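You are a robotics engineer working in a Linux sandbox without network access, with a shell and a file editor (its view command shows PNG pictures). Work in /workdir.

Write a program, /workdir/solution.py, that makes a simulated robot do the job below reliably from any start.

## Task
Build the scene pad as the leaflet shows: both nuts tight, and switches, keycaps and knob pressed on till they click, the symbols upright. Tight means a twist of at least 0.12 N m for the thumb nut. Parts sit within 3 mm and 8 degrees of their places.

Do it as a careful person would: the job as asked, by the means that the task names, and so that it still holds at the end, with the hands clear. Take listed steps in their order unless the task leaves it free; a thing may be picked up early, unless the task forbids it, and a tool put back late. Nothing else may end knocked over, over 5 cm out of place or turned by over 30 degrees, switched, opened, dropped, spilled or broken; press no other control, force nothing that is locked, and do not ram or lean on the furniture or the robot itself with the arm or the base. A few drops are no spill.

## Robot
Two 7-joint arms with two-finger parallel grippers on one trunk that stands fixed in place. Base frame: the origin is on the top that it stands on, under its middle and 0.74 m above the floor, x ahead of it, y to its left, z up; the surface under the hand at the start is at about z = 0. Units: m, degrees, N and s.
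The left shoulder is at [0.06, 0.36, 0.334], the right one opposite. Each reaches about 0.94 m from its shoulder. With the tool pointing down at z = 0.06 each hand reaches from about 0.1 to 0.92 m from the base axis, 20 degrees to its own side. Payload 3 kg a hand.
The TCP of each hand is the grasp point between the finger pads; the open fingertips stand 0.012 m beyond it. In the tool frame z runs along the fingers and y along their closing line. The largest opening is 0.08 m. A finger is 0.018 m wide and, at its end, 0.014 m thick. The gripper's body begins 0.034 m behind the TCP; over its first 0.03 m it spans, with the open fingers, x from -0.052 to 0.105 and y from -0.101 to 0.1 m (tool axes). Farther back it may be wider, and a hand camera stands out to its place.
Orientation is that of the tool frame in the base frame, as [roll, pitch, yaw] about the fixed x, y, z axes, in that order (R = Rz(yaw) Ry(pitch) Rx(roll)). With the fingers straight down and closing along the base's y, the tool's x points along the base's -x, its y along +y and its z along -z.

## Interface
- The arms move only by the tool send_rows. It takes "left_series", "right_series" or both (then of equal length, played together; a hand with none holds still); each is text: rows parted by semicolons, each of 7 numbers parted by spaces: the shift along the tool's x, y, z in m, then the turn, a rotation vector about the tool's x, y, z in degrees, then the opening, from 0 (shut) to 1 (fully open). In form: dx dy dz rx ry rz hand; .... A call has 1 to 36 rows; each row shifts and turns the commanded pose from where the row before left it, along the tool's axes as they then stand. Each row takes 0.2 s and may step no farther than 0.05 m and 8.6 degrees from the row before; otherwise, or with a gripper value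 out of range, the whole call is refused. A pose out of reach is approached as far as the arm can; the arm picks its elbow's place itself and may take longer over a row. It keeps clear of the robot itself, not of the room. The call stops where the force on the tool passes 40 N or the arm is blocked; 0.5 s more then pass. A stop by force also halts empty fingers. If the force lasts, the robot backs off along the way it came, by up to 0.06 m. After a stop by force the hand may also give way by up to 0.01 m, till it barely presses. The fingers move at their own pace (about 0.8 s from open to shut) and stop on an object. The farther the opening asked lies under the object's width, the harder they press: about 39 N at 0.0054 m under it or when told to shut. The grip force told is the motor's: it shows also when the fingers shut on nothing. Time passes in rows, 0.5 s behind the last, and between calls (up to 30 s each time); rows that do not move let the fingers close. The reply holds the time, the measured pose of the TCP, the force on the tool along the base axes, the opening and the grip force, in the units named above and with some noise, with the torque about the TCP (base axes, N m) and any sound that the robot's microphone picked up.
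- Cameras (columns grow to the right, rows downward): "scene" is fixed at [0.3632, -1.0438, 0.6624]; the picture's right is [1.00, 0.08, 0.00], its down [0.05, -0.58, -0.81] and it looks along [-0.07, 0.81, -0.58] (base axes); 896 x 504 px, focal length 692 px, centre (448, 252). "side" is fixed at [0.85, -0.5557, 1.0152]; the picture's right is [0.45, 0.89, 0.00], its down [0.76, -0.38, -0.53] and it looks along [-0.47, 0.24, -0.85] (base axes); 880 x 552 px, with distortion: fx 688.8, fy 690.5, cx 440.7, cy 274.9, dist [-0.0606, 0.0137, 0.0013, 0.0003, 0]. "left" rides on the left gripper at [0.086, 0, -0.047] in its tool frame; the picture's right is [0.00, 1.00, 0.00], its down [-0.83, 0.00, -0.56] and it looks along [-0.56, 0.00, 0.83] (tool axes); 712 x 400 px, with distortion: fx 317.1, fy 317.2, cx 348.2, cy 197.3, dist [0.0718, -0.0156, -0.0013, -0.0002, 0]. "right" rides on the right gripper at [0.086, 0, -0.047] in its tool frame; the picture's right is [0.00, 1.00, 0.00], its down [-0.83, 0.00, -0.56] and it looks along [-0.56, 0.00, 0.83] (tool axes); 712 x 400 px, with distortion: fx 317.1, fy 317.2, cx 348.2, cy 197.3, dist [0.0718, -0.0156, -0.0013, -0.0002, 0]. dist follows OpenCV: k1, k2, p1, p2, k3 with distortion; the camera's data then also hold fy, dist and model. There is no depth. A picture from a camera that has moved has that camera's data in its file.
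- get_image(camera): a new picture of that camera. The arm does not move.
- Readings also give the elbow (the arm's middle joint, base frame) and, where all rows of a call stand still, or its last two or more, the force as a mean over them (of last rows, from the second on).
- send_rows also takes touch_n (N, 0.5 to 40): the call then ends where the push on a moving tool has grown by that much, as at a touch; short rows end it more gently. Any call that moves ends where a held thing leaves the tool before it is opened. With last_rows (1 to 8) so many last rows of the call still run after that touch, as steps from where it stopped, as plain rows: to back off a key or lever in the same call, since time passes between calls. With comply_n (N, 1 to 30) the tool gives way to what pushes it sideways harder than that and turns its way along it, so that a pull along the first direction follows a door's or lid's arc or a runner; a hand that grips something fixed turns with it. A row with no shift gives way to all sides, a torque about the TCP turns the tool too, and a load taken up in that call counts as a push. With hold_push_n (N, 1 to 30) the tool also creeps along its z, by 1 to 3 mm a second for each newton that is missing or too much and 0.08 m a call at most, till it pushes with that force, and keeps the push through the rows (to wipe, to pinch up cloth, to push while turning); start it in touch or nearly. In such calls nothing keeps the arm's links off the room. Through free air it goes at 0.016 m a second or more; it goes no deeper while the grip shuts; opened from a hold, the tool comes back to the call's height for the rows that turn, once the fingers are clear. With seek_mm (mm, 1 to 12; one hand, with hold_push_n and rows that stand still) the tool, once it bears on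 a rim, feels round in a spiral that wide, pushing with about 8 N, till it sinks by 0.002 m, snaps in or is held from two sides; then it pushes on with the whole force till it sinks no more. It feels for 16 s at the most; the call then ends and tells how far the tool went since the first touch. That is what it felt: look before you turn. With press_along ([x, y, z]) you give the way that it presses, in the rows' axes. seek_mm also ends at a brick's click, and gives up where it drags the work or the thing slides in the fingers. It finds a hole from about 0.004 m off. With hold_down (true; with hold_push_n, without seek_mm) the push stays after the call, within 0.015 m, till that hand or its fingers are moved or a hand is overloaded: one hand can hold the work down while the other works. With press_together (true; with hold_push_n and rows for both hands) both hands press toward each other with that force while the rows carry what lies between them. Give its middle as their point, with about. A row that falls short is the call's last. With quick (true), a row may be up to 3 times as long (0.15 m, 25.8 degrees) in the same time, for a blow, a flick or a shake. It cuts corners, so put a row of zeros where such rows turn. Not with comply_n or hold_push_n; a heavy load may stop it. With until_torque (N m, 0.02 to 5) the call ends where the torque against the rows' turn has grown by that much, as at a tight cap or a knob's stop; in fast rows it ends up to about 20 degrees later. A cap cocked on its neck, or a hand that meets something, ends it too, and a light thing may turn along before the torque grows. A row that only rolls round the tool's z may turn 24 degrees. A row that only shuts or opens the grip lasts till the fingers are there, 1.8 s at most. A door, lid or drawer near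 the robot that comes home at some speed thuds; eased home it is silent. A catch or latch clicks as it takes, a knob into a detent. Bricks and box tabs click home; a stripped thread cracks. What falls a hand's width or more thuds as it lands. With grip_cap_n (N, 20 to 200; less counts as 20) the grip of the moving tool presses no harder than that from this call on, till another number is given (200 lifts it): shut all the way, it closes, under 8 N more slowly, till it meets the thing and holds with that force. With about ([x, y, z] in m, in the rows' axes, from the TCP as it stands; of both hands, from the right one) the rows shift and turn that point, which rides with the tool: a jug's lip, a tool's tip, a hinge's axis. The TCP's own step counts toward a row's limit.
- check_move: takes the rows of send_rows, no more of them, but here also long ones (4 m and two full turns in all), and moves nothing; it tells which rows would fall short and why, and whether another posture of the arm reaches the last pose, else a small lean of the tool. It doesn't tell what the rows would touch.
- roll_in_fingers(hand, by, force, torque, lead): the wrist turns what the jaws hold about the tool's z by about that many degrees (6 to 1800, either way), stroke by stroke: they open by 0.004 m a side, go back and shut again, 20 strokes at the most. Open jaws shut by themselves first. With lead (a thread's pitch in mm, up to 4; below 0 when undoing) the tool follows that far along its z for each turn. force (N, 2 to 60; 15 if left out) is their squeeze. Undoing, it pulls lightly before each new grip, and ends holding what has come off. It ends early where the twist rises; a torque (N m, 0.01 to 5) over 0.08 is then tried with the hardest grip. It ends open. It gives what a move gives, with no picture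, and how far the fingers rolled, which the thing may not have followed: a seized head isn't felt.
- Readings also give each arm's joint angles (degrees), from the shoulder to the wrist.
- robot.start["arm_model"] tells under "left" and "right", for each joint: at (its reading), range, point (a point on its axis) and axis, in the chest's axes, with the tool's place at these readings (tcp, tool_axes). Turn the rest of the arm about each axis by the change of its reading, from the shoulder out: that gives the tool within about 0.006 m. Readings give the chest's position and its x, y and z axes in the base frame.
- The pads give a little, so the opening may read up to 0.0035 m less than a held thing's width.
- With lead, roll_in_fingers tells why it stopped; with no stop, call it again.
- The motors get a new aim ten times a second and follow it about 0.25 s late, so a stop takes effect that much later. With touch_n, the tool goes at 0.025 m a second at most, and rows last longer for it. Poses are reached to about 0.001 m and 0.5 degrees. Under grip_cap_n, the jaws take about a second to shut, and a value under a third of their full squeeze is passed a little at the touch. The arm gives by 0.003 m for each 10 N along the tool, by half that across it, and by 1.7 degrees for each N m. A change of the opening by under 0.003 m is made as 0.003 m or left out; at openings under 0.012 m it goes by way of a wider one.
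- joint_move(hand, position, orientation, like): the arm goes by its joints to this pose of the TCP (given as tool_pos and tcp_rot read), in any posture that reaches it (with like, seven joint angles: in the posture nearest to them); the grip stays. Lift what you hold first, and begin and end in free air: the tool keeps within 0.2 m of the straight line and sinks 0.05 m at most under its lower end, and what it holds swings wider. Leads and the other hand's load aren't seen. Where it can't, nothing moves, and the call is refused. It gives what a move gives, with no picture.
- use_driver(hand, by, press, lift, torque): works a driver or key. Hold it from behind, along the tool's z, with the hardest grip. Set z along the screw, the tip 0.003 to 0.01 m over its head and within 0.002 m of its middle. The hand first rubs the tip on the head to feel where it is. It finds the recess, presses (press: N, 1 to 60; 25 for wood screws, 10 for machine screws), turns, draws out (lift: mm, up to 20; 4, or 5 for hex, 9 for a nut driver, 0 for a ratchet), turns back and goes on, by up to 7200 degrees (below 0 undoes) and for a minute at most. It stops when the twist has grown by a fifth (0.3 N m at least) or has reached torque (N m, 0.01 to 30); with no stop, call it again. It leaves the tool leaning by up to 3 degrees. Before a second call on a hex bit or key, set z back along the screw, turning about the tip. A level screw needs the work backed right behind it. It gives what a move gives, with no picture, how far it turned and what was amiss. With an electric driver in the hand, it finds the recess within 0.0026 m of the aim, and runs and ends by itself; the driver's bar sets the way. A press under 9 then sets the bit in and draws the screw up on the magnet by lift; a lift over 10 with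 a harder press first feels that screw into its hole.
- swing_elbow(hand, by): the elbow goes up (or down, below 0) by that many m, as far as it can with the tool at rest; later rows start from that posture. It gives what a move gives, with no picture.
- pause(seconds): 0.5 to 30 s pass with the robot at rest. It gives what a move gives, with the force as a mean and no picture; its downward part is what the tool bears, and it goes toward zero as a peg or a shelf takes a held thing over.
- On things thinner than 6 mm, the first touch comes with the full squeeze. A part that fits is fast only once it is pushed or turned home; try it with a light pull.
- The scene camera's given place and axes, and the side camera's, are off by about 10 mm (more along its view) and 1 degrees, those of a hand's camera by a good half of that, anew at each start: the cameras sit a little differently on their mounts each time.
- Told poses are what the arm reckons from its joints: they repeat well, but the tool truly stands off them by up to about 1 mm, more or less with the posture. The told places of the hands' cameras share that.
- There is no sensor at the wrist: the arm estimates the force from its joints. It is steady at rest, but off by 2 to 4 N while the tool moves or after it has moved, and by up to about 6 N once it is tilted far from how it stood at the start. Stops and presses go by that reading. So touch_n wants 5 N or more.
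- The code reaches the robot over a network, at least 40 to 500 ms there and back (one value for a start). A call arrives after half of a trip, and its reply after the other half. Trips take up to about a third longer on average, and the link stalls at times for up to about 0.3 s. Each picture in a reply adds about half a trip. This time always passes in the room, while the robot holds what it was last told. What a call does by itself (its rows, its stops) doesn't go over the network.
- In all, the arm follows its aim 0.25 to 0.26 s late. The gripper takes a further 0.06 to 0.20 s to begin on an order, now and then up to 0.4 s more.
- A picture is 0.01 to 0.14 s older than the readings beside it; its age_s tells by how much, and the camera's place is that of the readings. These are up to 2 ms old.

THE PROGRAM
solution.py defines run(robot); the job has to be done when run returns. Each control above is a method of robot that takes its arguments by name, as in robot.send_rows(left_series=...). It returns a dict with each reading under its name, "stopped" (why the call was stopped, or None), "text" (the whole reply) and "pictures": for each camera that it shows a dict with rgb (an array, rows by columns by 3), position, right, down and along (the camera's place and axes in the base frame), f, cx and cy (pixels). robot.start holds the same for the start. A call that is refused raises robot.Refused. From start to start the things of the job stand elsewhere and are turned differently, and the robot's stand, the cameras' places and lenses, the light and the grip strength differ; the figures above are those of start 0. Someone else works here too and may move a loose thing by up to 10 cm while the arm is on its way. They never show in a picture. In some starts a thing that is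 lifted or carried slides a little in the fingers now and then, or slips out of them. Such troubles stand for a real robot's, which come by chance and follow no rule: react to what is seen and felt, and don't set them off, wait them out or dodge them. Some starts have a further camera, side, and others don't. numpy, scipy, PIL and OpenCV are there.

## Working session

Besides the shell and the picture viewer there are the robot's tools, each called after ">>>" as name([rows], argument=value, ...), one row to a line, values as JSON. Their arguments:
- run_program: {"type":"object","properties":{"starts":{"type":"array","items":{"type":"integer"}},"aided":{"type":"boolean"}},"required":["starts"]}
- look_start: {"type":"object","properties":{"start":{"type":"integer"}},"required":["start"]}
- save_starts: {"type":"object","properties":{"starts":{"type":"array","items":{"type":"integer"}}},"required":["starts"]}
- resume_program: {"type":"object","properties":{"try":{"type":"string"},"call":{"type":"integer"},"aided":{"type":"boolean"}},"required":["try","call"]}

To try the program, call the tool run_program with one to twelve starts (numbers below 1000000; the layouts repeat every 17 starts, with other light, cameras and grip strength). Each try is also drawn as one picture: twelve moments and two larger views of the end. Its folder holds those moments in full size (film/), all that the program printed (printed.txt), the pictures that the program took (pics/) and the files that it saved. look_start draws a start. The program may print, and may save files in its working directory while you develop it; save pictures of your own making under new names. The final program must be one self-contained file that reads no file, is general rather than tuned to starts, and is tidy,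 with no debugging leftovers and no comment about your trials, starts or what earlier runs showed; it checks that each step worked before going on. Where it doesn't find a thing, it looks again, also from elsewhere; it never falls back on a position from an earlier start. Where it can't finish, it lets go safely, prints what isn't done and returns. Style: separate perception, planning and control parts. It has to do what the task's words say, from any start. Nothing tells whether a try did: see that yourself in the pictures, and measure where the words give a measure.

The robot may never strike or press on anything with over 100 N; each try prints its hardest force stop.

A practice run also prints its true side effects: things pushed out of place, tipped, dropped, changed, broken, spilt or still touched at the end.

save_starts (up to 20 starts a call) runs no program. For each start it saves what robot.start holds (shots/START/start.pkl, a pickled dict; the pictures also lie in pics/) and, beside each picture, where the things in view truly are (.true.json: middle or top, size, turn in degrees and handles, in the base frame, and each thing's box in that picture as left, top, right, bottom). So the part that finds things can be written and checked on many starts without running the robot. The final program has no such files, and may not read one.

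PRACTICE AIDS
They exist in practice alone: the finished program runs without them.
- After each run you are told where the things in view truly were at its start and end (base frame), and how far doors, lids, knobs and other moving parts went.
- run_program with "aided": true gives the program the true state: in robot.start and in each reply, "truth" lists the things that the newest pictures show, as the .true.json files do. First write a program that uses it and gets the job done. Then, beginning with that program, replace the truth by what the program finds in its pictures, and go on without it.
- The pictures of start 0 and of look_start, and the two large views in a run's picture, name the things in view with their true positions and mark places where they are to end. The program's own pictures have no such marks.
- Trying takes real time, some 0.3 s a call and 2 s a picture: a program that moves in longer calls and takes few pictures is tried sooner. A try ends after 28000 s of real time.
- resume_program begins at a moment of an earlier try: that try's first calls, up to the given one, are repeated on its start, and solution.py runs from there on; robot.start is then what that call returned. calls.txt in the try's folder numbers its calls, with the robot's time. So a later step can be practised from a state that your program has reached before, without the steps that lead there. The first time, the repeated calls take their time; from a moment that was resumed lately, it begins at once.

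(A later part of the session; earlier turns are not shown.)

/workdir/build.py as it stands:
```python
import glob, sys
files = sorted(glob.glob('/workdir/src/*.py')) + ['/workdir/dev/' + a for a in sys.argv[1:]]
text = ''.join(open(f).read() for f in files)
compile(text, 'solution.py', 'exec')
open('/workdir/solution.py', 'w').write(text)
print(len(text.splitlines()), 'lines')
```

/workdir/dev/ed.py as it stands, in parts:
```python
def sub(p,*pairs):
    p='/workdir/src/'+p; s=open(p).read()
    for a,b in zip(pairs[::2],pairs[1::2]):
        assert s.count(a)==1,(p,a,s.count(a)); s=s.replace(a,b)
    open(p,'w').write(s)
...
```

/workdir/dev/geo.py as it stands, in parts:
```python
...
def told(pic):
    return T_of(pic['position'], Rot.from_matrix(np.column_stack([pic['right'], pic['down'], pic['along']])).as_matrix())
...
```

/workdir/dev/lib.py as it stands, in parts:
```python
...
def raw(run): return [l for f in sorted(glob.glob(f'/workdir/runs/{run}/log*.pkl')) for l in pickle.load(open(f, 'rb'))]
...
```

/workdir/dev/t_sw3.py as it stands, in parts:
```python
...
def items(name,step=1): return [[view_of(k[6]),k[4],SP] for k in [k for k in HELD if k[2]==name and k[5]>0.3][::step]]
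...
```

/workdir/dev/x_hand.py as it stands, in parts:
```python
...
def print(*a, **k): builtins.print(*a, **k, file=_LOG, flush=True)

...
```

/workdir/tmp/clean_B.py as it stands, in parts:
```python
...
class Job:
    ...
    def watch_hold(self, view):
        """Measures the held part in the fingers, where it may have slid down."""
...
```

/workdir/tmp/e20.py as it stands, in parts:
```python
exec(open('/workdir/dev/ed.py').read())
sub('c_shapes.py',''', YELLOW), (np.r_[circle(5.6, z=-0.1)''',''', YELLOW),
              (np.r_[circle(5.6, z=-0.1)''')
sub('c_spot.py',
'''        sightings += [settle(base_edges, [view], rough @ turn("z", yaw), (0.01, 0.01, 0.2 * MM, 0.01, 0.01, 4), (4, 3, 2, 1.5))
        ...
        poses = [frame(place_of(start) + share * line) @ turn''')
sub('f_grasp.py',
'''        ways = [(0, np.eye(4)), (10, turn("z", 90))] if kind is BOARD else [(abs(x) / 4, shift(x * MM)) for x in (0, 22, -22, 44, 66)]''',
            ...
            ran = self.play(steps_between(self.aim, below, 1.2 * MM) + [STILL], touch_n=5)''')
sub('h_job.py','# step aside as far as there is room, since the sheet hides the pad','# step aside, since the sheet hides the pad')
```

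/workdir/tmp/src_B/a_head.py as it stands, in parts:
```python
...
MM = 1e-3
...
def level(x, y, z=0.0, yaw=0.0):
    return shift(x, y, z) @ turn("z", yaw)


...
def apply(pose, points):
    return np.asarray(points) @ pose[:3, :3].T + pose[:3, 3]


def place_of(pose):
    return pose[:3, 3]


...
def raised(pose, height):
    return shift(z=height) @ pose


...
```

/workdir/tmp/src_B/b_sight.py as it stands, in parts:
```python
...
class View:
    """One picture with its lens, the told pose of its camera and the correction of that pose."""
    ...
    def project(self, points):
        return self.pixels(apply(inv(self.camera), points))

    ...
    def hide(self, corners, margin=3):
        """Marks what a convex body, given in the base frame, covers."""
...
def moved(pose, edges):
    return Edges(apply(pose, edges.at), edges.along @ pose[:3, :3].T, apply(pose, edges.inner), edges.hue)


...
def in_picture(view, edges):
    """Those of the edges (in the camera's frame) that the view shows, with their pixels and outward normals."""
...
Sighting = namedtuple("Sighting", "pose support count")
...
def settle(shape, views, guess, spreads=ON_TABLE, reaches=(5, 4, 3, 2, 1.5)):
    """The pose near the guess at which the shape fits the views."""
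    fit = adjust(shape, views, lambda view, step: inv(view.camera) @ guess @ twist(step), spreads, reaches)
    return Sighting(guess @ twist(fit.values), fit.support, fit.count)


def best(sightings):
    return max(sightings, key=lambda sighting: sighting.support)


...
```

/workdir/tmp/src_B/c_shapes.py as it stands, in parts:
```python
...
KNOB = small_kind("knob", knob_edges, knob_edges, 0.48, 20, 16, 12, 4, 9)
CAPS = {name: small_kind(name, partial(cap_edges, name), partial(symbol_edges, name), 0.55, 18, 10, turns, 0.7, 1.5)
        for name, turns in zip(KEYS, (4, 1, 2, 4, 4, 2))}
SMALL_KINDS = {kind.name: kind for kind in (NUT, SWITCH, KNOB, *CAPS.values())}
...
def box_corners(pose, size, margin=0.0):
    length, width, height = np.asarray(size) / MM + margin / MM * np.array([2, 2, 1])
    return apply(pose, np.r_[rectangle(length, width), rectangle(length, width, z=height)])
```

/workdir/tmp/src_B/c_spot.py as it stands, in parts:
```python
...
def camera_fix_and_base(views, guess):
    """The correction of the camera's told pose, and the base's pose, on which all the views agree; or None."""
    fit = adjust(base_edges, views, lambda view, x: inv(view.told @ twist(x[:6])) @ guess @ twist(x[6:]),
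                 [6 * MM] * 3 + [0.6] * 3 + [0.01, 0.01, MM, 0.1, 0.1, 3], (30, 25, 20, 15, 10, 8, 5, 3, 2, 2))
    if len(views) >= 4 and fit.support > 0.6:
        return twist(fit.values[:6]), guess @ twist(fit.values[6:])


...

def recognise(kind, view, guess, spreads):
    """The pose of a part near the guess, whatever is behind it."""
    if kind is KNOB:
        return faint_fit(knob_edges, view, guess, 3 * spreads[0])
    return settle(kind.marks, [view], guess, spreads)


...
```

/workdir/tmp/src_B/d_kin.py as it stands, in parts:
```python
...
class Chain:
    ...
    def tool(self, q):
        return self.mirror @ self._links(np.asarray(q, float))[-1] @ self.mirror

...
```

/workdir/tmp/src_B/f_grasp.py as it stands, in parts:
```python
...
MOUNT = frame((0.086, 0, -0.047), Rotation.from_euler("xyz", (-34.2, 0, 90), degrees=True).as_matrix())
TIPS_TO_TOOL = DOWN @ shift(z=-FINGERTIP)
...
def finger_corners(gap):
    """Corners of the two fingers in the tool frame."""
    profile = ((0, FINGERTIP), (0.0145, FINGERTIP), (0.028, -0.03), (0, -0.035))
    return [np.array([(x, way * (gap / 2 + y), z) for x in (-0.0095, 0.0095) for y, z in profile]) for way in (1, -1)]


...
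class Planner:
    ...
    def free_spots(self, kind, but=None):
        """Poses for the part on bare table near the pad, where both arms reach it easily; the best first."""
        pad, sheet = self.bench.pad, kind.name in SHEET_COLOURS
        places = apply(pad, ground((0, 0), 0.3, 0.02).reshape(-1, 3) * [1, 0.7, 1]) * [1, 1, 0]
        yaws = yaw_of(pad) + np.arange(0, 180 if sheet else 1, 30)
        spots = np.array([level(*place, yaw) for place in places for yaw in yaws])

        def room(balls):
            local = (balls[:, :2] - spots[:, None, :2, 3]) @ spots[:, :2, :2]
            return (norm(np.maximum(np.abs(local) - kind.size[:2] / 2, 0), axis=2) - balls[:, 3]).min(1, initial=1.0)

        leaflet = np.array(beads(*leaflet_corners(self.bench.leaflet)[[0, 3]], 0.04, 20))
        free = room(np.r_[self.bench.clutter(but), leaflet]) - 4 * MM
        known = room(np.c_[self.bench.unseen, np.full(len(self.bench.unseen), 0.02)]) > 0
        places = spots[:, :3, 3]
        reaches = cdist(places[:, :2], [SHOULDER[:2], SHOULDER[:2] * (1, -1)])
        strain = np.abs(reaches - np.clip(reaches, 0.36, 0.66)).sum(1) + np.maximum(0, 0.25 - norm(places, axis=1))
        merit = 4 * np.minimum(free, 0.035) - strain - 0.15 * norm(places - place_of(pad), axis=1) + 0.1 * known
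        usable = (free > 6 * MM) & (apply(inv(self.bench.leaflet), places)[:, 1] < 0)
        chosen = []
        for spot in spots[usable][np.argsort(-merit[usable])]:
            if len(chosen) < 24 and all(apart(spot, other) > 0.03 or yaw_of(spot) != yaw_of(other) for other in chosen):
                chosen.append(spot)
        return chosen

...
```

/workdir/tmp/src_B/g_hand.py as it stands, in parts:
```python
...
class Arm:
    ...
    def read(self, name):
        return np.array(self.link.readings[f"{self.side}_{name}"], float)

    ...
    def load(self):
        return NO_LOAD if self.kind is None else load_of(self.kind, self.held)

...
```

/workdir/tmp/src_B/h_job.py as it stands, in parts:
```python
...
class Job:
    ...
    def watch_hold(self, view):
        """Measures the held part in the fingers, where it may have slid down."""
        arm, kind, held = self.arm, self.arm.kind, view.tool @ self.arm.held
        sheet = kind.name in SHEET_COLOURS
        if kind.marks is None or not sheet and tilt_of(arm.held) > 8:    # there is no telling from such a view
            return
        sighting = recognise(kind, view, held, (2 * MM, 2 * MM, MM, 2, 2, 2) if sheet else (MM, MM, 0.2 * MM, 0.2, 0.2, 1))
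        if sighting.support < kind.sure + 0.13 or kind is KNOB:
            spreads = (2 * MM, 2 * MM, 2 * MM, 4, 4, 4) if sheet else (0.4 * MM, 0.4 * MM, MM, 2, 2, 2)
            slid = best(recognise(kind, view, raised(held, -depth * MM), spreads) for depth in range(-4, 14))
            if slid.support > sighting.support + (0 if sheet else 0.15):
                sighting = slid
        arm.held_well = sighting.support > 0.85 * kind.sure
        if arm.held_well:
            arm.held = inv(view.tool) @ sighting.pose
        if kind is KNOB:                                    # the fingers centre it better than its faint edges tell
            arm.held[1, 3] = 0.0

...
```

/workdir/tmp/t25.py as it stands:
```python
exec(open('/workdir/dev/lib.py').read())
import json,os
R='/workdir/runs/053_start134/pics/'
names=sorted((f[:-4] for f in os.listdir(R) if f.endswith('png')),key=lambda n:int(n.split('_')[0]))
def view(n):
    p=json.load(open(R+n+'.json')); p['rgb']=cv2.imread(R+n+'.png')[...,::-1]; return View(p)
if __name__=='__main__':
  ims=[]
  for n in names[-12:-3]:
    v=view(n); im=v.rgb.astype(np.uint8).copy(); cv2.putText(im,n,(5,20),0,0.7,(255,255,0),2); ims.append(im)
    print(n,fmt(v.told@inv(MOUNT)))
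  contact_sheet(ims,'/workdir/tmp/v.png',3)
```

```bash
cd /workdir; cat src/g_hand.py | sed -n 55,252p; cat dev/lib.py; cat tmp/t24.py
```

```text
    poses = [blend(start, end, k / count) for k in range(count + 1)]
    return [untwist(inv(a) @ b) for a, b in zip(poses, poses[1:])]


class Arm:
    """One arm with its gripper and camera. Its poses are those that follow from the camera's told place."""

    def __init__(self, link, side):
        self.link, self.side = link, side
        self.chain = Chain(side, link.readings["arm_model"][side]["range"])
        self.mount = MOUNT                                  # of the camera, as it is told
        self.camera_fix = self.reading_fix = np.eye(4)
        self.aim, self.opening = self.pose, FULL_OPENING
        self.kind = self.held = None                        # what the fingers hold, and its pose in the tool frame
        self.held_gap, self.held_well = 0.0, True
        self.barred = np.zeros((0, 7))                      # postures to which no way was found
        self.idle_force = np.zeros(3)
        self.table_z = 0.0                                  # as the fingertips last felt it

    def read(self, name):
        return np.array(self.link.readings[f"{self.side}_{name}"], float)

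    @property
    def q(self):
        return self.read("joint angles")

    @property
    def gap(self):
        return float(self.read("finger_gap"))

    @property
    def told_pose(self):
        return frame(self.read("tool_pos"), Rotation.from_euler("xyz", self.read("tcp_rot"), degrees=True).as_matrix())

    @property
    def pose(self):
        return self.reading_fix @ self.told_pose

    @property
    def load(self):
        return NO_LOAD if self.kind is None else load_of(self.kind, self.held)

    def look(self):
        view = View(self.link.call("get_image", camera=self.side)["pictures"][self.side], self.camera_fix)
        view.tool = view.told @ inv(self.mount)
        self.reading_fix = view.tool @ inv(self.told_pose)
        for finger in finger_corners(self.gap):
            view.hide(apply(view.tool, finger))
        return view

    def rows(self, steps):
        rows = (" ".join(f"{value:.6f}" for value in (*step, self.opening / FULL_OPENING)) for step in steps)
        return {f"{self.side}_series": "; ".join(rows)}

    def can_reach(self, *poses):
        """Asks the robot whether the tool would get to these poses, one after the other."""
        steps = [untwist(inv(a) @ b) for a, b in zip((self.aim, *poses), poses)]
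        return "fall short" not in self.link.robot.check_move(**self.rows(steps))["text"]

    def play(self, steps, **options):
        """Runs the steps as rows. Tells whether they ran to their end; if not, the aim is where the tool got."""
        for first in range(0, len(steps), 36):
            batch = steps[first:first + 36]
            reply = self.link.call("send_rows", **self.rows(batch), **options)
            ran = not reply["stopped"] and "out of reach" not in reply["text"]
            self.aim = reduce(np.matmul, map(twist, batch), self.aim) if ran else self.pose
            self.check_hold()
            if not ran:
                return False
        return True

    def check_hold(self):
        """Notices when the fingers close further on what they hold, and raises if they shut on nothing."""
        if self.kind and self.gap < self.held_gap - 1.5 * MM:
            self.link.call("pause", seconds=0.6)
            self.held_gap = self.gap
            if self.gap < 1.5 * MM:
                kind, self.kind = self.kind, None
                raise Dropped(kind, place_of(self.pose))

    def move(self, target, stride=0.04):
        if not self.play(steps_between(self.aim, target, stride) + [STILL]):
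            if norm(place_of(self.pose) - place_of(target)) > 6 * MM:
                raise NoWay(f"the {self.side} hand was stopped on its way")

    def rise(self, height, stride=0.04):
        self.move(raised(self.aim, height), stride)

    def draw_in(self):
        """Feels its way up to over the leaflet's height, and draws the hand toward its shoulder, away from any shelf."""
        above = raised(self.aim, max(0.0, LEAFLET_HEIGHT + 0.048 - self.aim[2, 3]))
        self.play(steps_between(self.aim, above, 2.5 * MM) + [STILL], touch_n=10)
        outward = (place_of(self.aim) - self.chain.mirror[:3, :3] @ SHOULDER) * (1, 1, 0)
        self.move(frame(-max(0.0, norm(outward) - 0.48) * unit(outward)) @ self.aim, 0.02)

    def steer(self, target, tolerance=0.25 * MM, lever=0.03):
        """Comes down on the target again and again, till the joints' friction leaves the fingertips on it."""
        for attempt in range(12):
            miss = untwist(inv(self.pose) @ target)
            astray = norm((tips_of(target) - tips_of(self.pose))[:2]) + lever * np.radians(abs(miss[5]))
            if astray < tolerance * (1 + 0.15 * attempt) and abs(miss[2]) < 1.5 * MM and norm(miss[3:5]) < 0.9:
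                return
            aim = self.aim @ twist(miss * (0.7 if attempt else 1.0))
            above = raised(aim, 4 * MM)
            if not self.play(steps_between(self.aim, above, 0.02) + [STILL] + steps_between(above, aim, 2 * MM) + [STILL]):
                raise NoWay(f"the {self.side} hand was stopped while lining up")

    def touch(self, height, lift=raised):
        """Sinks slowly till the TCP is at that height or something bears it, and tells whether something does.

        The force is only an estimate, so a touch counts when the next try gets no farther.
        """
        start, self.idle_force = self.aim, self.read("force")
        for _ in range(8):
            before = self.pose[2, 3]
            below = lift(self.aim, min(0.0, height - before))
            ran = self.play(steps_between(self.aim, below, 1.2 * MM) + [STILL], touch_n=5)
            if ran and self.pose[2, 3] < height + 1.5 * MM:
                return False
            if ran and self.pose[2, 3] > self.aim[2, 3] + 3.5 * MM:    # the robot keeps off itself there
                self.aim = self.pose
                break
            borne = lift(start, self.pose[2, 3] - start[2, 3])
            if ran:
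                self.move(borne)
            self.aim = borne
            if before - self.pose[2, 3] < 0.5 * MM:
                break
        return True

    def press(self, force, depth):
        """After a touch, pushes down till it clicks or the force or the depth is reached, and lets up again.

        The hand gives way to the side as it goes, since the arm's spring would otherwise push aslant.
        """
        start, top = self.aim, self.pose[2, 3]
        for _ in range(30):
            excess = self.read("force") - self.idle_force - (0, 0, force)
            if excess[2] > -1.5 or top - self.pose[2, 3] > depth or self.link.clicked:
                break
            step = np.clip(excess / STIFFNESS, np.array([-0.7, -0.7, -1.3]) * MM, np.array([0.7, 0.7, -0.5]) * MM)
            if not self.play(steps_between(self.aim, frame(step) @ self.aim, 2 * MM) + [STILL] * 2):
                break
        self.move(raised(start, self.pose[2, 3] - start[2, 3]), 4 * MM)

    def wipe(self, step, force):
        """After a touch, makes the step while the fingers keep pushing with that force."""
        self.play([STILL] * 4 + steps_between(np.eye(4), step, 3 * MM) + [STILL], hold_push_n=force)
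        self.aim = self.pose

    def grip(self, opening):
        self.opening = opening
        self.play([STILL], grip_cap_n=40)

    def screw(self, degrees, pitch, torque):
        """Turns what is between the fingers, stroke by stroke. Tells how far, and why it stopped early if it did."""
        reply = self.link.call("roll_in_fingers", hand=self.side, by=degrees, lead=pitch / MM, torque=torque, force=40)
        self.aim, self.opening = self.pose, self.gap
        return float(reply["fingers rolled"]), reply["stopped"] or ""

    def swing(self, q):
        """Goes by the joints to a posture, in shorter legs if need be; tells whether the robot took the orders."""
        target, start = self.chain.tool(q), self.q
        angles = Rotation.from_matrix(target[:3, :3]).as_euler("xyz", degrees=True)
        try:
            reply = self.link.call("joint_move", hand=self.side, position=place_of(target).tolist(),
                                   orientation=angles.tolist(), like=np.asarray(q, float).tolist())
        except NoWay:
            return np.abs(q - start).max() > 40 and self.swing((start + q) / 2) and self.swing(q)
        if reply["stopped"]:
            self.aim = self.pose
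            self.check_hold()
            raise Setback(f"the {self.side} arm was stopped on its way")
        self.aim = self.reading_fix @ target
        self.check_hold()
        return True

    def travel(self, room, goal, dice):
        """Goes to a posture along a free route; a part is carried low and gently where that can be done."""
        way = room.straight_way(self, goal, self.load) if self.kind else None
        if way and self.play([untwist(inv(a) @ b) for a, b in zip(way, way[1:])] + [STILL]):
            there, off = self.aim, np.abs(goal - self.q).max()
            if 25 < off < 70 and not self.swing(goal):      # only the elbow is off, so the arm may as well stay
                self.move(there, 0.02)
            if off < 70:
                return
        for _ in range(3):
            start = self.q
            if np.abs(goal - start).max() < 1:
                return
            for route in itertools.islice(room.routes(self, goal, self.load, dice), 8):
                way = [start] + route
                if all(self.swing(q) for a, b in zip(way, way[1:]) for q in legs(self.chain, a, b)):
                    return
                if np.abs(self.q - start).max() > 1:
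                    break
        self.barred = np.r_[self.barred, [goal]]
        raise NoWay(f"the {self.side} arm found no way")
"""exec's the source modules into one namespace for offline work"""
import glob, pickle, sys, time
for _f in sorted(glob.glob('/workdir/src/*.py')) + ['/workdir/dev/show.py']:
    exec(compile(open(_f).read(), _f, 'exec'))
np.set_printoptions(precision=3, suppress=True, linewidth=170)
def raw(run): return [l for f in sorted(glob.glob(f'/workdir/runs/{run}/log*.pkl')) for l in pickle.load(open(f, 'rb'))]
def load(run, only=None):
    out = []
    for k, l in enumerate(raw(run)):
        if only is not None and k not in only:
            out.append(None); continue
        pic = dict(l['pic'])
        if pic['rgb'].ndim < 3: pic['rgb'] = cv2.imdecode(pic['rgb'], 1)
        v = View(pic, l['fix']); v.tool = v.told @ inv(MOUNT); v.info = l; v.side = l.get('side') or l.get('hand')
        for finger in finger_corners(l['gap']): v.hide(apply(v.tool, finger))
        if 'readings' in l:
            class A: pass
            v.arms = []
            for s in SIDES:
                a = A(); a.side = s; a.chain = Chain(s, RANGES); a.q = np.array(l['readings'][s + '_joint angles']); v.arms.append(a)
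        out.append(v)
    return out
RANGES = [[-164, 164], [-99, 99], [-164, 164], [6, 174], [-164, 164], [-33, 179], [-209, 119]]
exec(open('/workdir/dev/lib.py').read())
class A: pass
arms=[]
for s in SIDES:
    a=A(); a.side=s; a.chain=Chain(s,RANGES); a.q=PERCH.copy(); a.barred=np.zeros((0,7)); arms.append(a)
room=Room(arms)
rng=np.random.default_rng(0)
pad=level(0.23007,0.00108,0.001,-91.44); leaflet=pad@level(0,0.25,0,0)
room.furnish(leaflet,pad[:3,1])
for k,part in ((15,level(0.252,-0.399,0,71)),(15,level(0.328,-0.001,0,88)),(2,level(0.1,-0.2,0,0)),(11,level(0.1,-0.2,0,30)),(16,level(0.1,0.2,0,30)),(5,level(0.12,0.2,0,30))):
    b=Bench(leaflet,pad); b.mounted=SEATS[:k]; b.sheets={}
    for j in range(16-k): b.blobs.append(Blob(np.r_[rng.uniform(0.1,0.42),rng.uniform(0.12,0.4)*rng.choice([-1,1]),0],'switch',0.2,True))
    p=Planner(room,b,rng); seat=SEATS[k]
    t=time.process_time(); plans=p.out_of_corner(arms,seat.kind,part); t=time.process_time()-t
    print(seat.label,len(p.to_seat(arms,part,seat)),'%.1fs'%t,plans and (round(plans[0].cost),fmt(plans[0].goal),len(p.to_seat(arms,plans[0].goal,seat))))
```

```bash
cd /workdir; cat runs/053_start134/pics/1892_right.json; echo; python - <<'E'
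import json,glob,os
for d in sorted(glob.glob('/workdir/runs/0[45]*_start*/pics')):
    out=[]
    for s in ('left','right'):
        fs=sorted(glob.glob(d+f'/*_{s}.json'))
        if fs:
            p=json.load(open(fs[0])); out.append((s,round(p['f']),round(p['cy'])))
    print(d.split('/')[-2],out)
E
```

```text
{"position": [0.2584, 0.1737, 0.1332], "right": [-0.6994, 0.7147, 0.008], "down": [0.592, 0.573, 0.5666], "along": [0.4004, 0.4011, -0.8239], "f": 317.1, "cx": 348.2, "cy": 197.3, "fy": 317.2, "dist": [0.0718, -0.0156, -0.0013, -0.0002, 0], "model": "radial", "age_s": 0.019}
043_start12 [('left', 317, 197), ('right', 317, 197)]
043_start14 [('left', 317, 197), ('right', 317, 197)]
043_start18 [('left', 317, 197), ('right', 317, 197)]
043_start19 [('left', 317, 197), ('right', 317, 197)]
043_start20 [('left', 317, 197), ('right', 317, 197)]
043_start22 [('left', 317, 197), ('right', 317, 197)]
043_start23 [('left', 317, 197), ('right', 317, 197)]
043_start24 [('left', 317, 197), ('right', 317, 197)]
043_start25 [('left', 317, 197), ('right', 317, 197)]
043_start26 [('left', 317, 197), ('right', 317, 197)]
044_start29 [('left', 317, 197), ('right', 317, 197)]
044_start30 [('left', 317, 197), ('right', 317, 197)]
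044_start31 [('left', 317, 197), ('right', 317, 197)]
044_start32 [('left', 317, 197), ('right', 317, 197)]
044_start33 [('left', 317, 197), ('right', 317, 197)]
044_start34 [('left', 317, 197), ('right', 317, 197)]
044_start35 [('left', 317, 197), ('right', 317, 197)]
044_start36 [('left', 317, 197), ('right', 317, 197)]
044_start37 [('left', 317, 197), ('right', 317, 197)]
044_start38 [('left', 317, 197), ('right', 317, 197)]
045_start30 [('left', 317, 197), ('right', 317, 197)]
046_start0 [('left', 317, 197), ('right', 317, 197)]
046_start1 [('left', 317, 197), ('right', 317, 197)]
046_start10 [('left', 317, 197), ('right', 317, 197)]
046_start11 [('left', 317, 197), ('right', 317, 197)]
046_start13 [('left', 317, 197), ('right', 317, 197)]
046_start2 [('left', 317, 197), ('right', 317, 197)]
046_start4 [('left', 317, 197), ('right', 317, 197)]
046_start5 [('left', 317, 197), ('right', 317, 197)]
046_start6 [('left', 317, 197), ('right', 317, 197)]
046_start7 [('left', 317, 197), ('right', 317, 197)]
046_start8 [('left', 317, 197), ('right', 317, 197)]
046_start9 [('left', 317, 197), ('right', 317, 197)]
047_start0 [('left', 317, 197), ('right', 317, 197)]
047_start1 [('left', 317, 197), ('right', 317, 197)]
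047_start10 [('left', 317, 197), ('right', 317, 197)]
047_start12 [('left', 317, 197), ('right', 317, 197)]
047_start2 [('left', 317, 197), ('right', 317, 197)]
047_start3 [('left', 317, 197), ('right', 317, 197)]
047_start4 [('left', 317, 197), ('right', 317, 197)]
047_start5 [('left', 317, 197), ('right', 317, 197)]
047_start6 [('left', 317, 197), ('right', 317, 197)]
047_start7 [('left', 317, 197), ('right', 317, 197)]
047_start8 [('left', 317, 197), ('right', 317, 197)]
047_start9 [('left', 317, 197), ('right', 317, 197)]
048_start39 [('left', 317, 197), ('right', 317, 197)]
048_start40 [('left', 317, 197), ('right', 317, 197)]
048_start41 [('left', 317, 197), ('right', 317, 197)]
048_start42 [('left', 317, 197), ('right', 317, 197)]
048_start43 [('left', 317, 197), ('right', 317, 197)]
048_start44 [('left', 317, 197), ('right', 317, 197)]
048_start45 [('left', 317, 197), ('right', 317, 197)]
048_start46 [('left', 317, 197), ('right', 317, 197)]
048_start48 [('left', 317, 197), ('right', 317, 197)]
048_start49 [('left', 317, 197), ('right', 317, 197)]
048_start52 [('left', 317, 197), ('right', 317, 197)]
048_start53 [('left', 317, 197), ('right', 317, 197)]
049_start44 [('left', 317, 197), ('right', 317, 197)]
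051_start12 [('left', 317, 197), ('right', 317, 197)]
051_start26 [('left', 317, 197), ('right', 317, 197)]
051_start31 [('left', 317, 197), ('right', 317, 197)]
051_start37 [('left', 317, 197), ('right', 317, 197)]
051_start38 [('left', 317, 197), ('right', 317, 197)]
051_start40 [('left', 317, 197), ('right', 317, 197)]
051_start43 [('left', 317, 197), ('right', 317, 197)]
051_start44 [('left', 317, 197), ('right', 317, 197)]
051_start46 [('left', 317, 197), ('right', 317, 197)]
051_start49 [('left', 317, 197), ('right', 317, 197)]
051_start52 [('left', 317, 197), ('right', 317, 197)]
051_start53 [('left', 317, 197), ('right', 317, 197)]
052_start102 [('left', 317, 197), ('right', 317, 197)]
052_start104 [('left', 317, 197), ('right', 317, 197)]
052_start105 [('left', 317, 197), ('right', 317, 197)]
052_start106 [('left', 317, 197), ('right', 317, 197)]
052_start108 [('left', 317, 197), ('right', 317, 197)]
052_start110 [('left', 317, 197), ('right', 317, 197)]
052_start111 [('left', 317, 197), ('right', 317, 197)]
052_start112 [('left', 317, 197), ('right', 317, 197)]
052_start115 [('left', 317, 197), ('right', 317, 197)]
052_start116 [('left', 317, 197), ('right', 317, 197)]
052_start117 [('left', 317, 197), ('right', 317, 197)]
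052_start118 [('left', 317, 197), ('right', 317, 197)]
053_start119 [('left', 317, 197), ('right', 317, 197)]
053_start120 [('left', 317, 197), ('right', 317, 197)]
053_start121 [('left', 317, 197), ('right', 317, 197)]
053_start122 [('left', 317, 197), ('right', 317, 197)]
053_start124 [('left', 317, 197), ('right', 317, 197)]
053_start126 [('left', 317, 197), ('right', 317, 197)]
053_start128 [('left', 317, 197), ('right', 317, 197)]
053_start130 [('left', 317, 197), ('right', 317, 197)]
053_start131 [('left', 317, 197), ('right', 317, 197)]
053_start132 [('left', 317, 197), ('right', 317, 197)]
053_start133 [('left', 317, 197), ('right', 317, 197)]
053_start134 [('left', 317, 197), ('right', 317, 197)]
```

View /workdir/runs/053_start134/pics/1892_right.png

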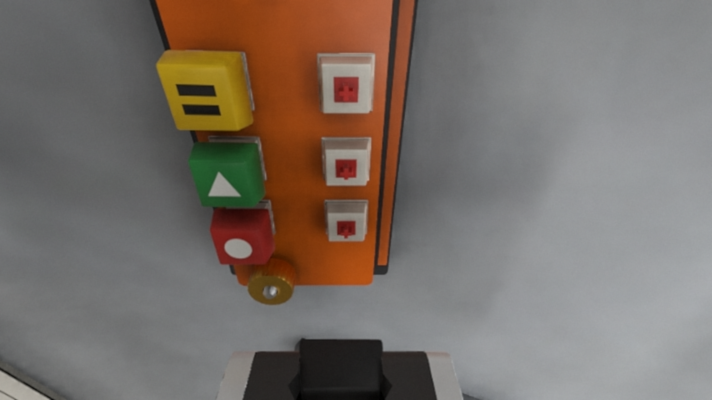

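```bash
cd /workdir; cat > tmp/t26.py <<'E'
exec(open('/workdir/tmp/t25.py').read().split("if __name__")[0])
import re
calls=open('/workdir/runs/053_start134/calls.txt').read().splitlines()
print(len(calls)); print(names[:40])
first=[n for n in names[:40] if n.endswith('right') or n.endswith('left')]
vs=[view(n) for n in first]
for n,v in zip(first,vs):
    v.tool=v.told@inv(MOUNT)
    for f in finger_corners(0.08): v.hide(apply(v.tool,f))
    print(n,fmt(v.tool))
pickle.dump(first,open('/workdir/tmp/first134.pkl','wb'))
E
python tmp/t26.py; sed -n 1880,1900p runs/053_start134/calls.txt | cut -c1-160
```

```text
1858
['000_scene', '000_left', '000_right', '000_side', '010_left', '011_right', '015_left', '018_left', '020_left', '023_left', '025_left', '028_left', '037_left', '046_right', '048_right', '051_right', '053_right', '056_right', '058_right', '066_right', '071_right', '074_right', '077_right', '087_right', '091_right', '099_right', '103_right', '106_right', '114_right', '118_right', '122_right', '137_right', '146_right', '155_right', '170_right', '181_right', '184_right', '192_right', '206_right', '213_right']
000_left [376.85 538.12 257.61 | 179.99 -0.06 -180.00]
000_right [547.16 106.81 331.32 | 179.95 -0.05 -179.95]
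010_left [207.04 203.04 744.31 | -179.93 -21.90 133.15]
011_right [206.89 -203.39 744.28 | 179.99 -22.11 -132.91]
015_left [305.68 189.57 130.17 | -179.90 0.18 -155.27]
018_left [305.20 189.35 129.71 | -179.95 0.14 119.53]
020_left [304.84 189.64 129.89 | 179.98 -0.01 34.61]
023_left [304.33 189.81 130.24 | 179.73 -0.04 -50.31]
025_left [347.86 232.04 190.21 | 179.80 -0.26 134.89]
028_left [262.58 147.07 190.36 | -179.96 -0.09 89.94]
037_left [301.30 194.58 26.59 | 179.70 -0.20 -134.70]
046_right [302.04 193.49 130.83 | 179.70 -0.25 160.07]
048_right [301.70 193.84 130.96 | 179.53 0.10 -114.90]
051_right [301.38 193.54 131.08 | 179.83 0.39 -30.00]
053_right [302.28 193.01 131.06 | -179.57 0.11 55.20]
056_right [344.25 235.96 190.59 | 179.60 -0.01 -134.98]
058_right [259.87 150.64 191.71 | 179.60 0.07 -134.95]
066_right [300.81 193.58 26.26 | 179.66 -0.03 -134.92]
071_right [321.13 345.39 143.60 | 179.97 13.94 -89.97]
074_right [281.50 376.53 123.65 | -174.89 21.14 -73.84]
077_right [280.65 405.37 51.53 | -175.06 20.95 -73.89]
087_right [281.26 378.56 123.59 | -174.55 21.20 -73.23]
091_right [301.21 -31.42 124.14 | -179.88 21.35 -44.48]
099_right [344.61 28.80 151.85 | -179.82 0.24 0.10]
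103_right [263.79 8.05 95.88 | 179.93 -4.03 -44.66]
106_right [265.97 5.74 42.83 | 179.82 -4.54 -44.66]
114_right [263.50 8.79 94.86 | 179.95 -3.69 -44.68]
118_right [216.40 224.93 95.57 | 179.92 -0.15 -44.21]
122_right [273.80 168.56 51.26 | 179.49 -0.63 -44.17]
137_right [274.40 168.61 51.86 | 179.50 -0.77 -44.19]
146_right [273.69 168.97 51.63 | 179.60 -1.05 -44.63]
155_right [273.32 168.27 53.24 | 179.60 -0.58 -44.64]
170_right [274.19 167.56 52.35 | 179.47 -0.30 -44.94]
181_right [274.55 167.44 53.51 | 179.24 -0.53 -44.89]
184_right [274.10 168.89 52.05 | 179.28 -0.04 -45.39]
192_right [273.58 167.92 52.00 | 179.54 -0.07 -45.30]
206_right [274.30 168.67 51.68 | 179.92 0.05 -44.42]
213_right [273.17 169.06 52.35 | 179.40 -0.37 -44.91]
```

```bash
cd /workdir; cat > tmp/t26.py <<'E'
exec(open('/workdir/tmp/t25.py').read().split("if __name__")[0])
def full(n,gap,fix=np.eye(4)):
    v=view(n); v.fix=fix; v.tool=v.told@inv(MOUNT)
    for f in finger_corners(gap): v.hide(apply(v.tool,f))
    return v
for side,ns in (('left',['015','018','020','023','025','028']),('right',['046','048','051','053','056','058'])):
    vs=[full(n+'_'+side,0.08) for n in ns]
    for yaw in (45,-135,135,-45):
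        r=camera_fix_and_base(vs,level(0.303,0.191,0,yaw))
        if r: 
            print(side,yaw,'fix in tool axes',fmt(MOUNT@r[0]@inv(MOUNT)),fmt(r[1])); FIX=r[0]; break
pickle.dump(FIX,open('/workdir/tmp/fix134.pkl','wb'))
kind=CAPS['stop']
for n in ('1890_right','1892_right','1895_right'):
    v=full(n,0.018,FIX)
    held=v.tool@inv(kind.grips[0]@TIPS_TO_TOOL)
    for depth in range(-4,14):
        s=recognise(kind,v,raised(held,-depth*MM),(0.4*MM,0.4*MM,MM,2,2,2))
        print((depth,round(s.support,2),s.count),end=' ')
    print()
    print(v.project(box_corners(held,kind.size)).round())
E
python tmp/t26.py
```

```text
left 45 fix in tool axes [1.40 -2.01 2.83 | 0.05 0.20 -0.33] [300.88 194.35 0.61 | 0.19 0.06 45.01]
right 45 fix in tool axes [-12.16 1.79 18.63 | 0.18 0.50 -0.17] [300.32 193.84 0.42 | 0.18 0.03 45.03]
(-4, np.float64(0.0), 0) (-3, np.float64(0.0), 0) (-2, np.float64(0.0), 0) (-1, np.float64(0.0), 0) (0, np.float64(0.0), 0) (1, np.float64(0.71), 7) (2, np.float64(0.0), 11) (3, np.float64(0.0), 13) (4, np.float64(0.0), 20) (5, np.float64(0.0), 20) (6, np.float64(0.0), 20) (7, np.float64(0.0), 20) (8, np.float64(0.0), 20) (9, np.float64(0.0), 20) (10, np.float64(0.0), 20) (11, np.float64(0.0), 20) (12, np.float64(0.25), 20) (13, np.float64(0.3), 20) 
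[[299. 334.]
 [305. 378.]
 [377. 378.]
 [381. 334.]
 [292. 382.]
 [299. 425.]
 [380. 426.]
 [386. 382.]]
(-4, np.float64(0.0), 0) (-3, np.float64(0.0), 0) (-2, np.float64(0.0), 0) (-1, np.float64(0.0), 0) (0, np.float64(0.0), 0) (1, np.float64(0.44), 9) (2, np.float64(0.44), 9) (3, np.float64(0.0), 13) (4, np.float64(0.2), 20) (5, np.float64(0.2), 20) (6, np.float64(0.0), 20) (7, np.float64(0.0), 20) (8, np.float64(0.0), 20) (9, np.float64(0.0), 20) (10, np.float64(0.0), 20) (11, np.float64(0.0), 20) (12, np.float64(0.0), 20) (13, np.float64(0.05), 20) 
[[299. 334.]
 [305. 378.]
 [377. 378.]
 [381. 334.]
 [292. 382.]
 [299. 425.]
 [380. 426.]
 [386. 382.]]
(-4, np.float64(0.0), 0) (-3, np.float64(0.0), 0) (-2, np.float64(0.0), 0) (-1, np.float64(0.0), 0) (0, np.float64(0.0), 0) (1, np.float64(0.0), 7) (2, np.float64(0.0), 11) (3, np.float64(0.0), 13) (4, np.float64(0.25), 20) (5, np.float64(0.25), 20) (6, np.float64(0.0), 20) (7, np.float64(0.0), 20) (8, np.float64(0.0), 20) (9, np.float64(0.0), 20) (10, np.float64(0.0), 20) (11, np.float64(0.0), 20) (12, np.float64(0.0), 20) (13, np.float64(0.0), 20) 
[[299. 334.]
 [305. 378.]
 [377. 378.]
 [381. 334.]
 [292. 382.]
 [299. 425.]
 [380. 426.]
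 [386. 382.]]
```

```bash
cd /workdir; cat > tmp/e60.py <<'E'
exec(open('/workdir/dev/ed.py').read())
sub('h_job.py', '''        """Measures the held part in the fingers, where it may have slid down."""
''', '''        """Measures the held part in the fingers, where it may have slid down.

        While its marks are under the picture's edge, the pose in which it was taken stands.
        """
''')
sub('h_job.py', '''        if sighting.support < kind.sure + 0.13 or kind is KNOB:
''', '''        in_view = sheet or sighting.count >= FEWEST_MARKS
        if sighting.support < kind.sure + 0.13 or kind is KNOB or not in_view:
''')
sub('h_job.py', '''            slid = best(recognise(kind, view, raised(held, -depth * MM), spreads) for depth in range(-4, 14))
            if slid.support > sighting.support + (0 if sheet else 0.15):
                sighting = slid
        arm.held_well = sighting.support > 0.85 * kind.sure
        if arm.held_well:
            arm.held = inv(view.tool) @ sighting.pose
''', '''            slid = best(recognise(kind, view, raised(held, -depth * MM), spreads) for depth in range(-4, 14))
            if slid.support > sighting.support + (0 if sheet else 0.15):
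                sighting = slid
        seen = sighting.support > 0.85 * kind.sure
        arm.held_well = seen or not in_view
        if seen:
            arm.held = inv(view.tool) @ sighting.pose
''')
sub('h_job.py', "in_view = sheet or sighting.count >= FEWEST_MARKS", "in_view = sheet or sighting.count >= FEWEST_MARKS")
sub('h_job.py', "or kind is KNOB or not in_view:", "or kind is KNOB:")
sub('c_spot.py', '''def recognise(kind, view, guess, spreads):''', '''FEWEST_MARKS = 12                                           # fewer points in view fit any edge by chance


def recognise(kind, view, guess, spreads):''')
sub('c_spot.py', '''    return settle(kind.marks, [view], guess, spreads)
''', '''    pose, support, count = settle(kind.marks, [view], guess, spreads)
    return Sighting(pose, support * (count >= FEWEST_MARKS), count)
''')
sub('f_grasp.py', '''        chosen = []
        for spot in spots[usable]''', '''        if but is not None and SMALL_KINDS.get(kind.name) is kind:    # it is moved because its place doesn't suit
            usable &= norm(places - place_of(but), axis=1) > 0.03
        chosen = []
        for spot in spots[usable]''')
E
cat dev/ed.py; python tmp/e60.py; diff -r src tmp/src_B; grep -n "recognise(" src/*.py; ls runs/051_start12 runs/048_start39 runs/046_start0| head -40; python - <<'E'
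exec(open('/workdir/dev/lib.py').read())
for run in ('051_start12','048_start39','046_start0','047_start0','044_start29'):
    L=raw(run); print(run,len(L), L and L[-1].keys())
E
```

```text
def sub(p,*pairs):
    p='/workdir/src/'+p; s=open(p).read()
    for a,b in zip(pairs[::2],pairs[1::2]):
        assert s.count(a)==1,(p,a,s.count(a)); s=s.replace(a,b)
    open(p,'w').write(s)
def between(p,a,b,new):
    p='/workdir/src/'+p; s=open(p).read(); assert s.count(a)==1,(p,a,s.count(a)); i=s.index(a); j=s.index(b,i+1) if b else len(s)
    open(p,'w').write(s[:i]+new+s[j:])
diff -r src/c_spot.py tmp/src_B/c_spot.py
222,224d221
< FEWEST_MARKS = 12                                           # fewer points in view fit any edge by chance
< 
< 
229,230c226
<     pose, support, count = settle(kind.marks, [view], guess, spreads)
<     return Sighting(pose, support * (count >= FEWEST_MARKS), count)
---
>     return settle(kind.marks, [view], guess, spreads)
diff -r src/f_grasp.py tmp/src_B/f_grasp.py
235,236d234
<         if but is not None and SMALL_KINDS.get(kind.name) is kind:    # it is moved because its place doesn't suit
<             usable &= norm(places - place_of(but), axis=1) > 0.03
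diff -r src/h_job.py tmp/src_B/h_job.py
211,214c211
<         """Measures the held part in the fingers, where it may have slid down.
< 
<         While its marks are under the picture's edge, the pose in which it was taken stands.
<         """
---
>         """Measures the held part in the fingers, where it may have slid down."""
220d216
<         in_view = sheet or sighting.count >= FEWEST_MARKS
226,228c222,223
<         seen = sighting.support > 0.85 * kind.sure
<         arm.held_well = seen or not in_view
<         if seen:
---
>         arm.held_well = sighting.support > 0.85 * kind.sure
>         if arm.held_well:
src/c_spot.py:225:def recognise(kind, view, guess, spreads):
src/h_job.py:219:        sighting = recognise(kind, view, held, (2 * MM, 2 * MM, MM, 2, 2, 2) if sheet else (MM, MM, 0.2 * MM, 0.2, 0.2, 1))
src/h_job.py:223:            slid = best(recognise(kind, view, raised(held, -depth * MM), spreads) for depth in range(-4, 14))
runs/046_start0:
calls.txt
film
film.png
fits.pkl
log.txt
log00.pkl
log01.pkl
pics
printed.txt
solution.py

runs/048_start39:
calls.txt
film
film.png
fits.pkl
log.txt
log00.pkl
log01.pkl
log02.pkl
log03.pkl
log04.pkl
pics
printed.txt
solution.py
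strays.pkl

runs/051_start12:
calls.txt
film
film.png
fits.pkl
log.txt
log00.pkl
log01.pkl
pics
printed.txt
solution.py
051_start12 68 dict_keys(['n', 'side', 'pic', 'fix', 'gap', 'readings', 'truth'])
048_start39 266 dict_keys(['n', 'side', 'pic', 'fix', 'gap', 'readings', 'truth'])
046_start0 81 dict_keys(['n', 'side', 'pic', 'fix', 'gap', 'readings', 'truth'])
047_start0 176 dict_keys(['n', 'side', 'pic', 'fix', 'gap', 'readings', 'truth'])
044_start29 261 dict_keys(['n', 'side', 'pic', 'fix', 'gap', 'readings', 'truth'])
```

```bash
cd /workdir; cat > tmp/t27.py <<'E'
exec(open('/workdir/dev/lib.py').read())
import os
fixes=[]
pic=None
for d in sorted(glob.glob('/workdir/runs/04[48]_start*'))+sorted(glob.glob('/workdir/runs/046_start*')):
    fs=sorted(glob.glob(d+'/log*.pkl'))
    if not fs: continue
    L=pickle.load(open(fs[0],'rb')); last={}
    for l in L: last[l['side']]=l['fix']; pic=l['pic']
    fixes+=[(d.split('/')[-1],s,f) for s,f in last.items() if norm(f-np.eye(4))>1e-6]
fixes.append(('134','right',pickle.load(open('/workdir/tmp/fix134.pkl','rb'))))
pic=dict(pic); pic['rgb']=np.zeros((400,712,3),np.uint8)
rows=[]
for name,s,f in fixes:
    out=[]
    for kind in SMALL_KINDS.values():
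        if kind is KNOB: continue
        v=View(pic,f); v.tool=v.told@inv(MOUNT)
        for fi in finger_corners(kind.width): v.hide(apply(v.tool,fi))
        cs=[]
        for g in kind.grips[:4]:
            pose=inv(v.camera)@v.tool@inv(g@TIPS_TO_TOOL)
            cs.append(int(in_picture(v,moved(pose,kind.marks(place_of(inv(pose)))))[0].sum()))
        out.append(min(cs))
    rows.append((f[2,3]/MM,name,s,np.round(f[:3,3]/MM,1),out))
print(list(SMALL_KINDS))
rows.sort(key=lambda r:r[0])
print(len(rows),'std',np.std([r[3] for r in rows],0))
for r in sorted(rows,key=lambda r:sum(r[4]))[:14]+rows[:3]+rows[len(rows)//2:len(rows)//2+3]: print(*r[1:])
E
time python tmp/t27.py
```

```text
['nut', 'switch', 'knob', 'record', 'play', 'pause', 'stop', 'plus', 'minus']
67 std [3.312 3.565 7.341]
134 right [ 1.7  0.4 21.9] [16, 19, 1, 0, 0, 0, 1, 0]
046_start13 right [-3.6 -4.7  7.5] [28, 26, 15, 20, 26, 20, 19, 15]
046_start11 left [ 4.3 -1.  12.4] [27, 26, 16, 21, 28, 20, 19, 15]
046_start6 right [  2.5   0.5 -18.5] [27, 25, 16, 21, 28, 20, 20, 16]
046_start1 left [  1.2   5.8 -10.2] [27, 25, 16, 21, 28, 20, 20, 16]
046_start2 left [-1.5  3.9 -9.8] [27, 25, 16, 21, 28, 20, 20, 16]
044_start31 left [-2.4 -1.3 -7.4] [27, 25, 16, 21, 28, 20, 20, 16]
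044_start34 right [ 1.9 -5.6 -7.1] [27, 25, 16, 21, 28, 20, 20, 16]
048_start41 left [ 0.9 -1.4 -6.3] [27, 25, 16, 21, 28, 20, 20, 16]
048_start39 right [ 0.9  4.4 -3.6] [27, 25, 16, 21, 28, 20, 20, 16]
048_start40 right [-1.7 -3.6 -2.9] [27, 25, 16, 21, 28, 20, 20, 16]
046_start7 left [-0.5  4.6 -2.3] [27, 25, 16, 21, 28, 20, 20, 16]
048_start52 right [ 1.6 -0.6 -1.6] [27, 25, 16, 21, 28, 20, 20, 16]
044_start37 left [ 1.2  5.9 -1.2] [27, 25, 16, 21, 28, 20, 20, 16]
046_start6 right [  2.5   0.5 -18.5] [27, 25, 16, 21, 28, 20, 20, 16]
044_start36 left [  4.2   1.8 -16.5] [27, 26, 16, 21, 28, 20, 20, 16]
044_start35 right [ -3.5  -0.3 -14.5] [27, 26, 16, 21, 28, 20, 20, 16]
048_start49 left [ 3.8  4.  -1.5] [27, 26, 16, 21, 28, 20, 20, 16]
044_start37 left [ 1.2  5.9 -1.2] [27, 25, 16, 21, 28, 20, 20, 16]
048_start45 right [5.3 3.6 0.1] [27, 26, 16, 21, 28, 20, 20, 16]
real	0m2.993s
user	0m1.822s
sys	0m0.366s
```

```bash
cd /workdir; cat > tmp/t28.py <<'E'
exec(open('/workdir/tmp/t25.py').read().split("if __name__")[0])
FIX=pickle.load(open('/workdir/tmp/fix134.pkl','rb'))
class A: pass
for n in ('1890_right','1892_right','1895_right'):
    v=view(n); v.fix=FIX; v.tool=v.told@inv(MOUNT)
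    for f in finger_corners(0.018): v.hide(apply(v.tool,f))
    j=Job.__new__(Job); j.arm=A(); j.arm.kind=CAPS['stop']; j.arm.held=h=inv(CAPS['stop'].grips[0]@TIPS_TO_TOOL)
    j.watch_hold(v); print(n,j.arm.held_well,fmt(inv(h)@j.arm.held))
E
python tmp/t28.py; python tmp/t24.py; python build.py; python -m pyflakes solution.py 2>&1 | head; python -c "import ast;ast.parse(open('solution.py').read())"; diff solution.py tmp/clean_B.py; awk 'length>125' solution.py | wc -l; cp solution.py tmp/clean_C.py; rm -rf tmp/src_C; cp -r src tmp/src_C
```

```text
1890_right True [0.00 0.00 0.00 | 0.00 0.00 0.00]
1892_right True [0.00 0.00 0.00 | 0.00 0.00 0.00]
1895_right True [0.00 0.00 0.00 | 0.00 0.00 0.00]
minus cap 0 1.1s (80, '[328.04 -1.38 0.00 | 0.00 0.00 -1.44]', 8)
minus cap 8 1.0s (24, '[327.03 -41.37 0.00 | 0.00 0.00 88.56]', 8)
left nut 24 2.3s (35, '[328.04 -1.38 0.00 | 0.00 0.00 -1.44]', 288)
play cap 0 1.0s (46, '[328.04 -1.38 0.00 | 0.00 0.00 -1.44]', 4)
knob 4 1.4s (46, '[328.04 -1.38 0.00 | 0.00 0.00 88.56]', 48)
play switch 2 1.0s (45, '[328.04 -1.38 0.00 | 0.00 0.00 -91.44]', 16)
2553 lines
python3.13: No module named pyflakes
820,822d819
< FEWEST_MARKS = 12                                           # fewer points in view fit any edge by chance
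< 
< 
827,828c824
<     pose, support, count = settle(kind.marks, [view], guess, spreads)
<     return Sighting(pose, support * (count >= FEWEST_MARKS), count)
---
>     return settle(kind.marks, [view], guess, spreads)
1635,1636d1630
<         if but is not None and SMALL_KINDS.get(kind.name) is kind:    # it is moved because its place doesn't suit
<             usable &= norm(places - place_of(but), axis=1) > 0.03
2147,2150c2141
<         """Measures the held part in the fingers, where it may have slid down.
< 
<         While its marks are under the picture's edge, the pose in which it was taken stands.
<         """
---
>         """Measures the held part in the fingers, where it may have slid down."""
2156d2146
<         in_view = sheet or sighting.count >= FEWEST_MARKS
2162,2164c2152,2153
<         seen = sighting.support > 0.85 * kind.sure
<         arm.held_well = seen or not in_view
<         if seen:
---
>         arm.held_well = sighting.support > 0.85 * kind.sure
>         if arm.held_well:
0
```

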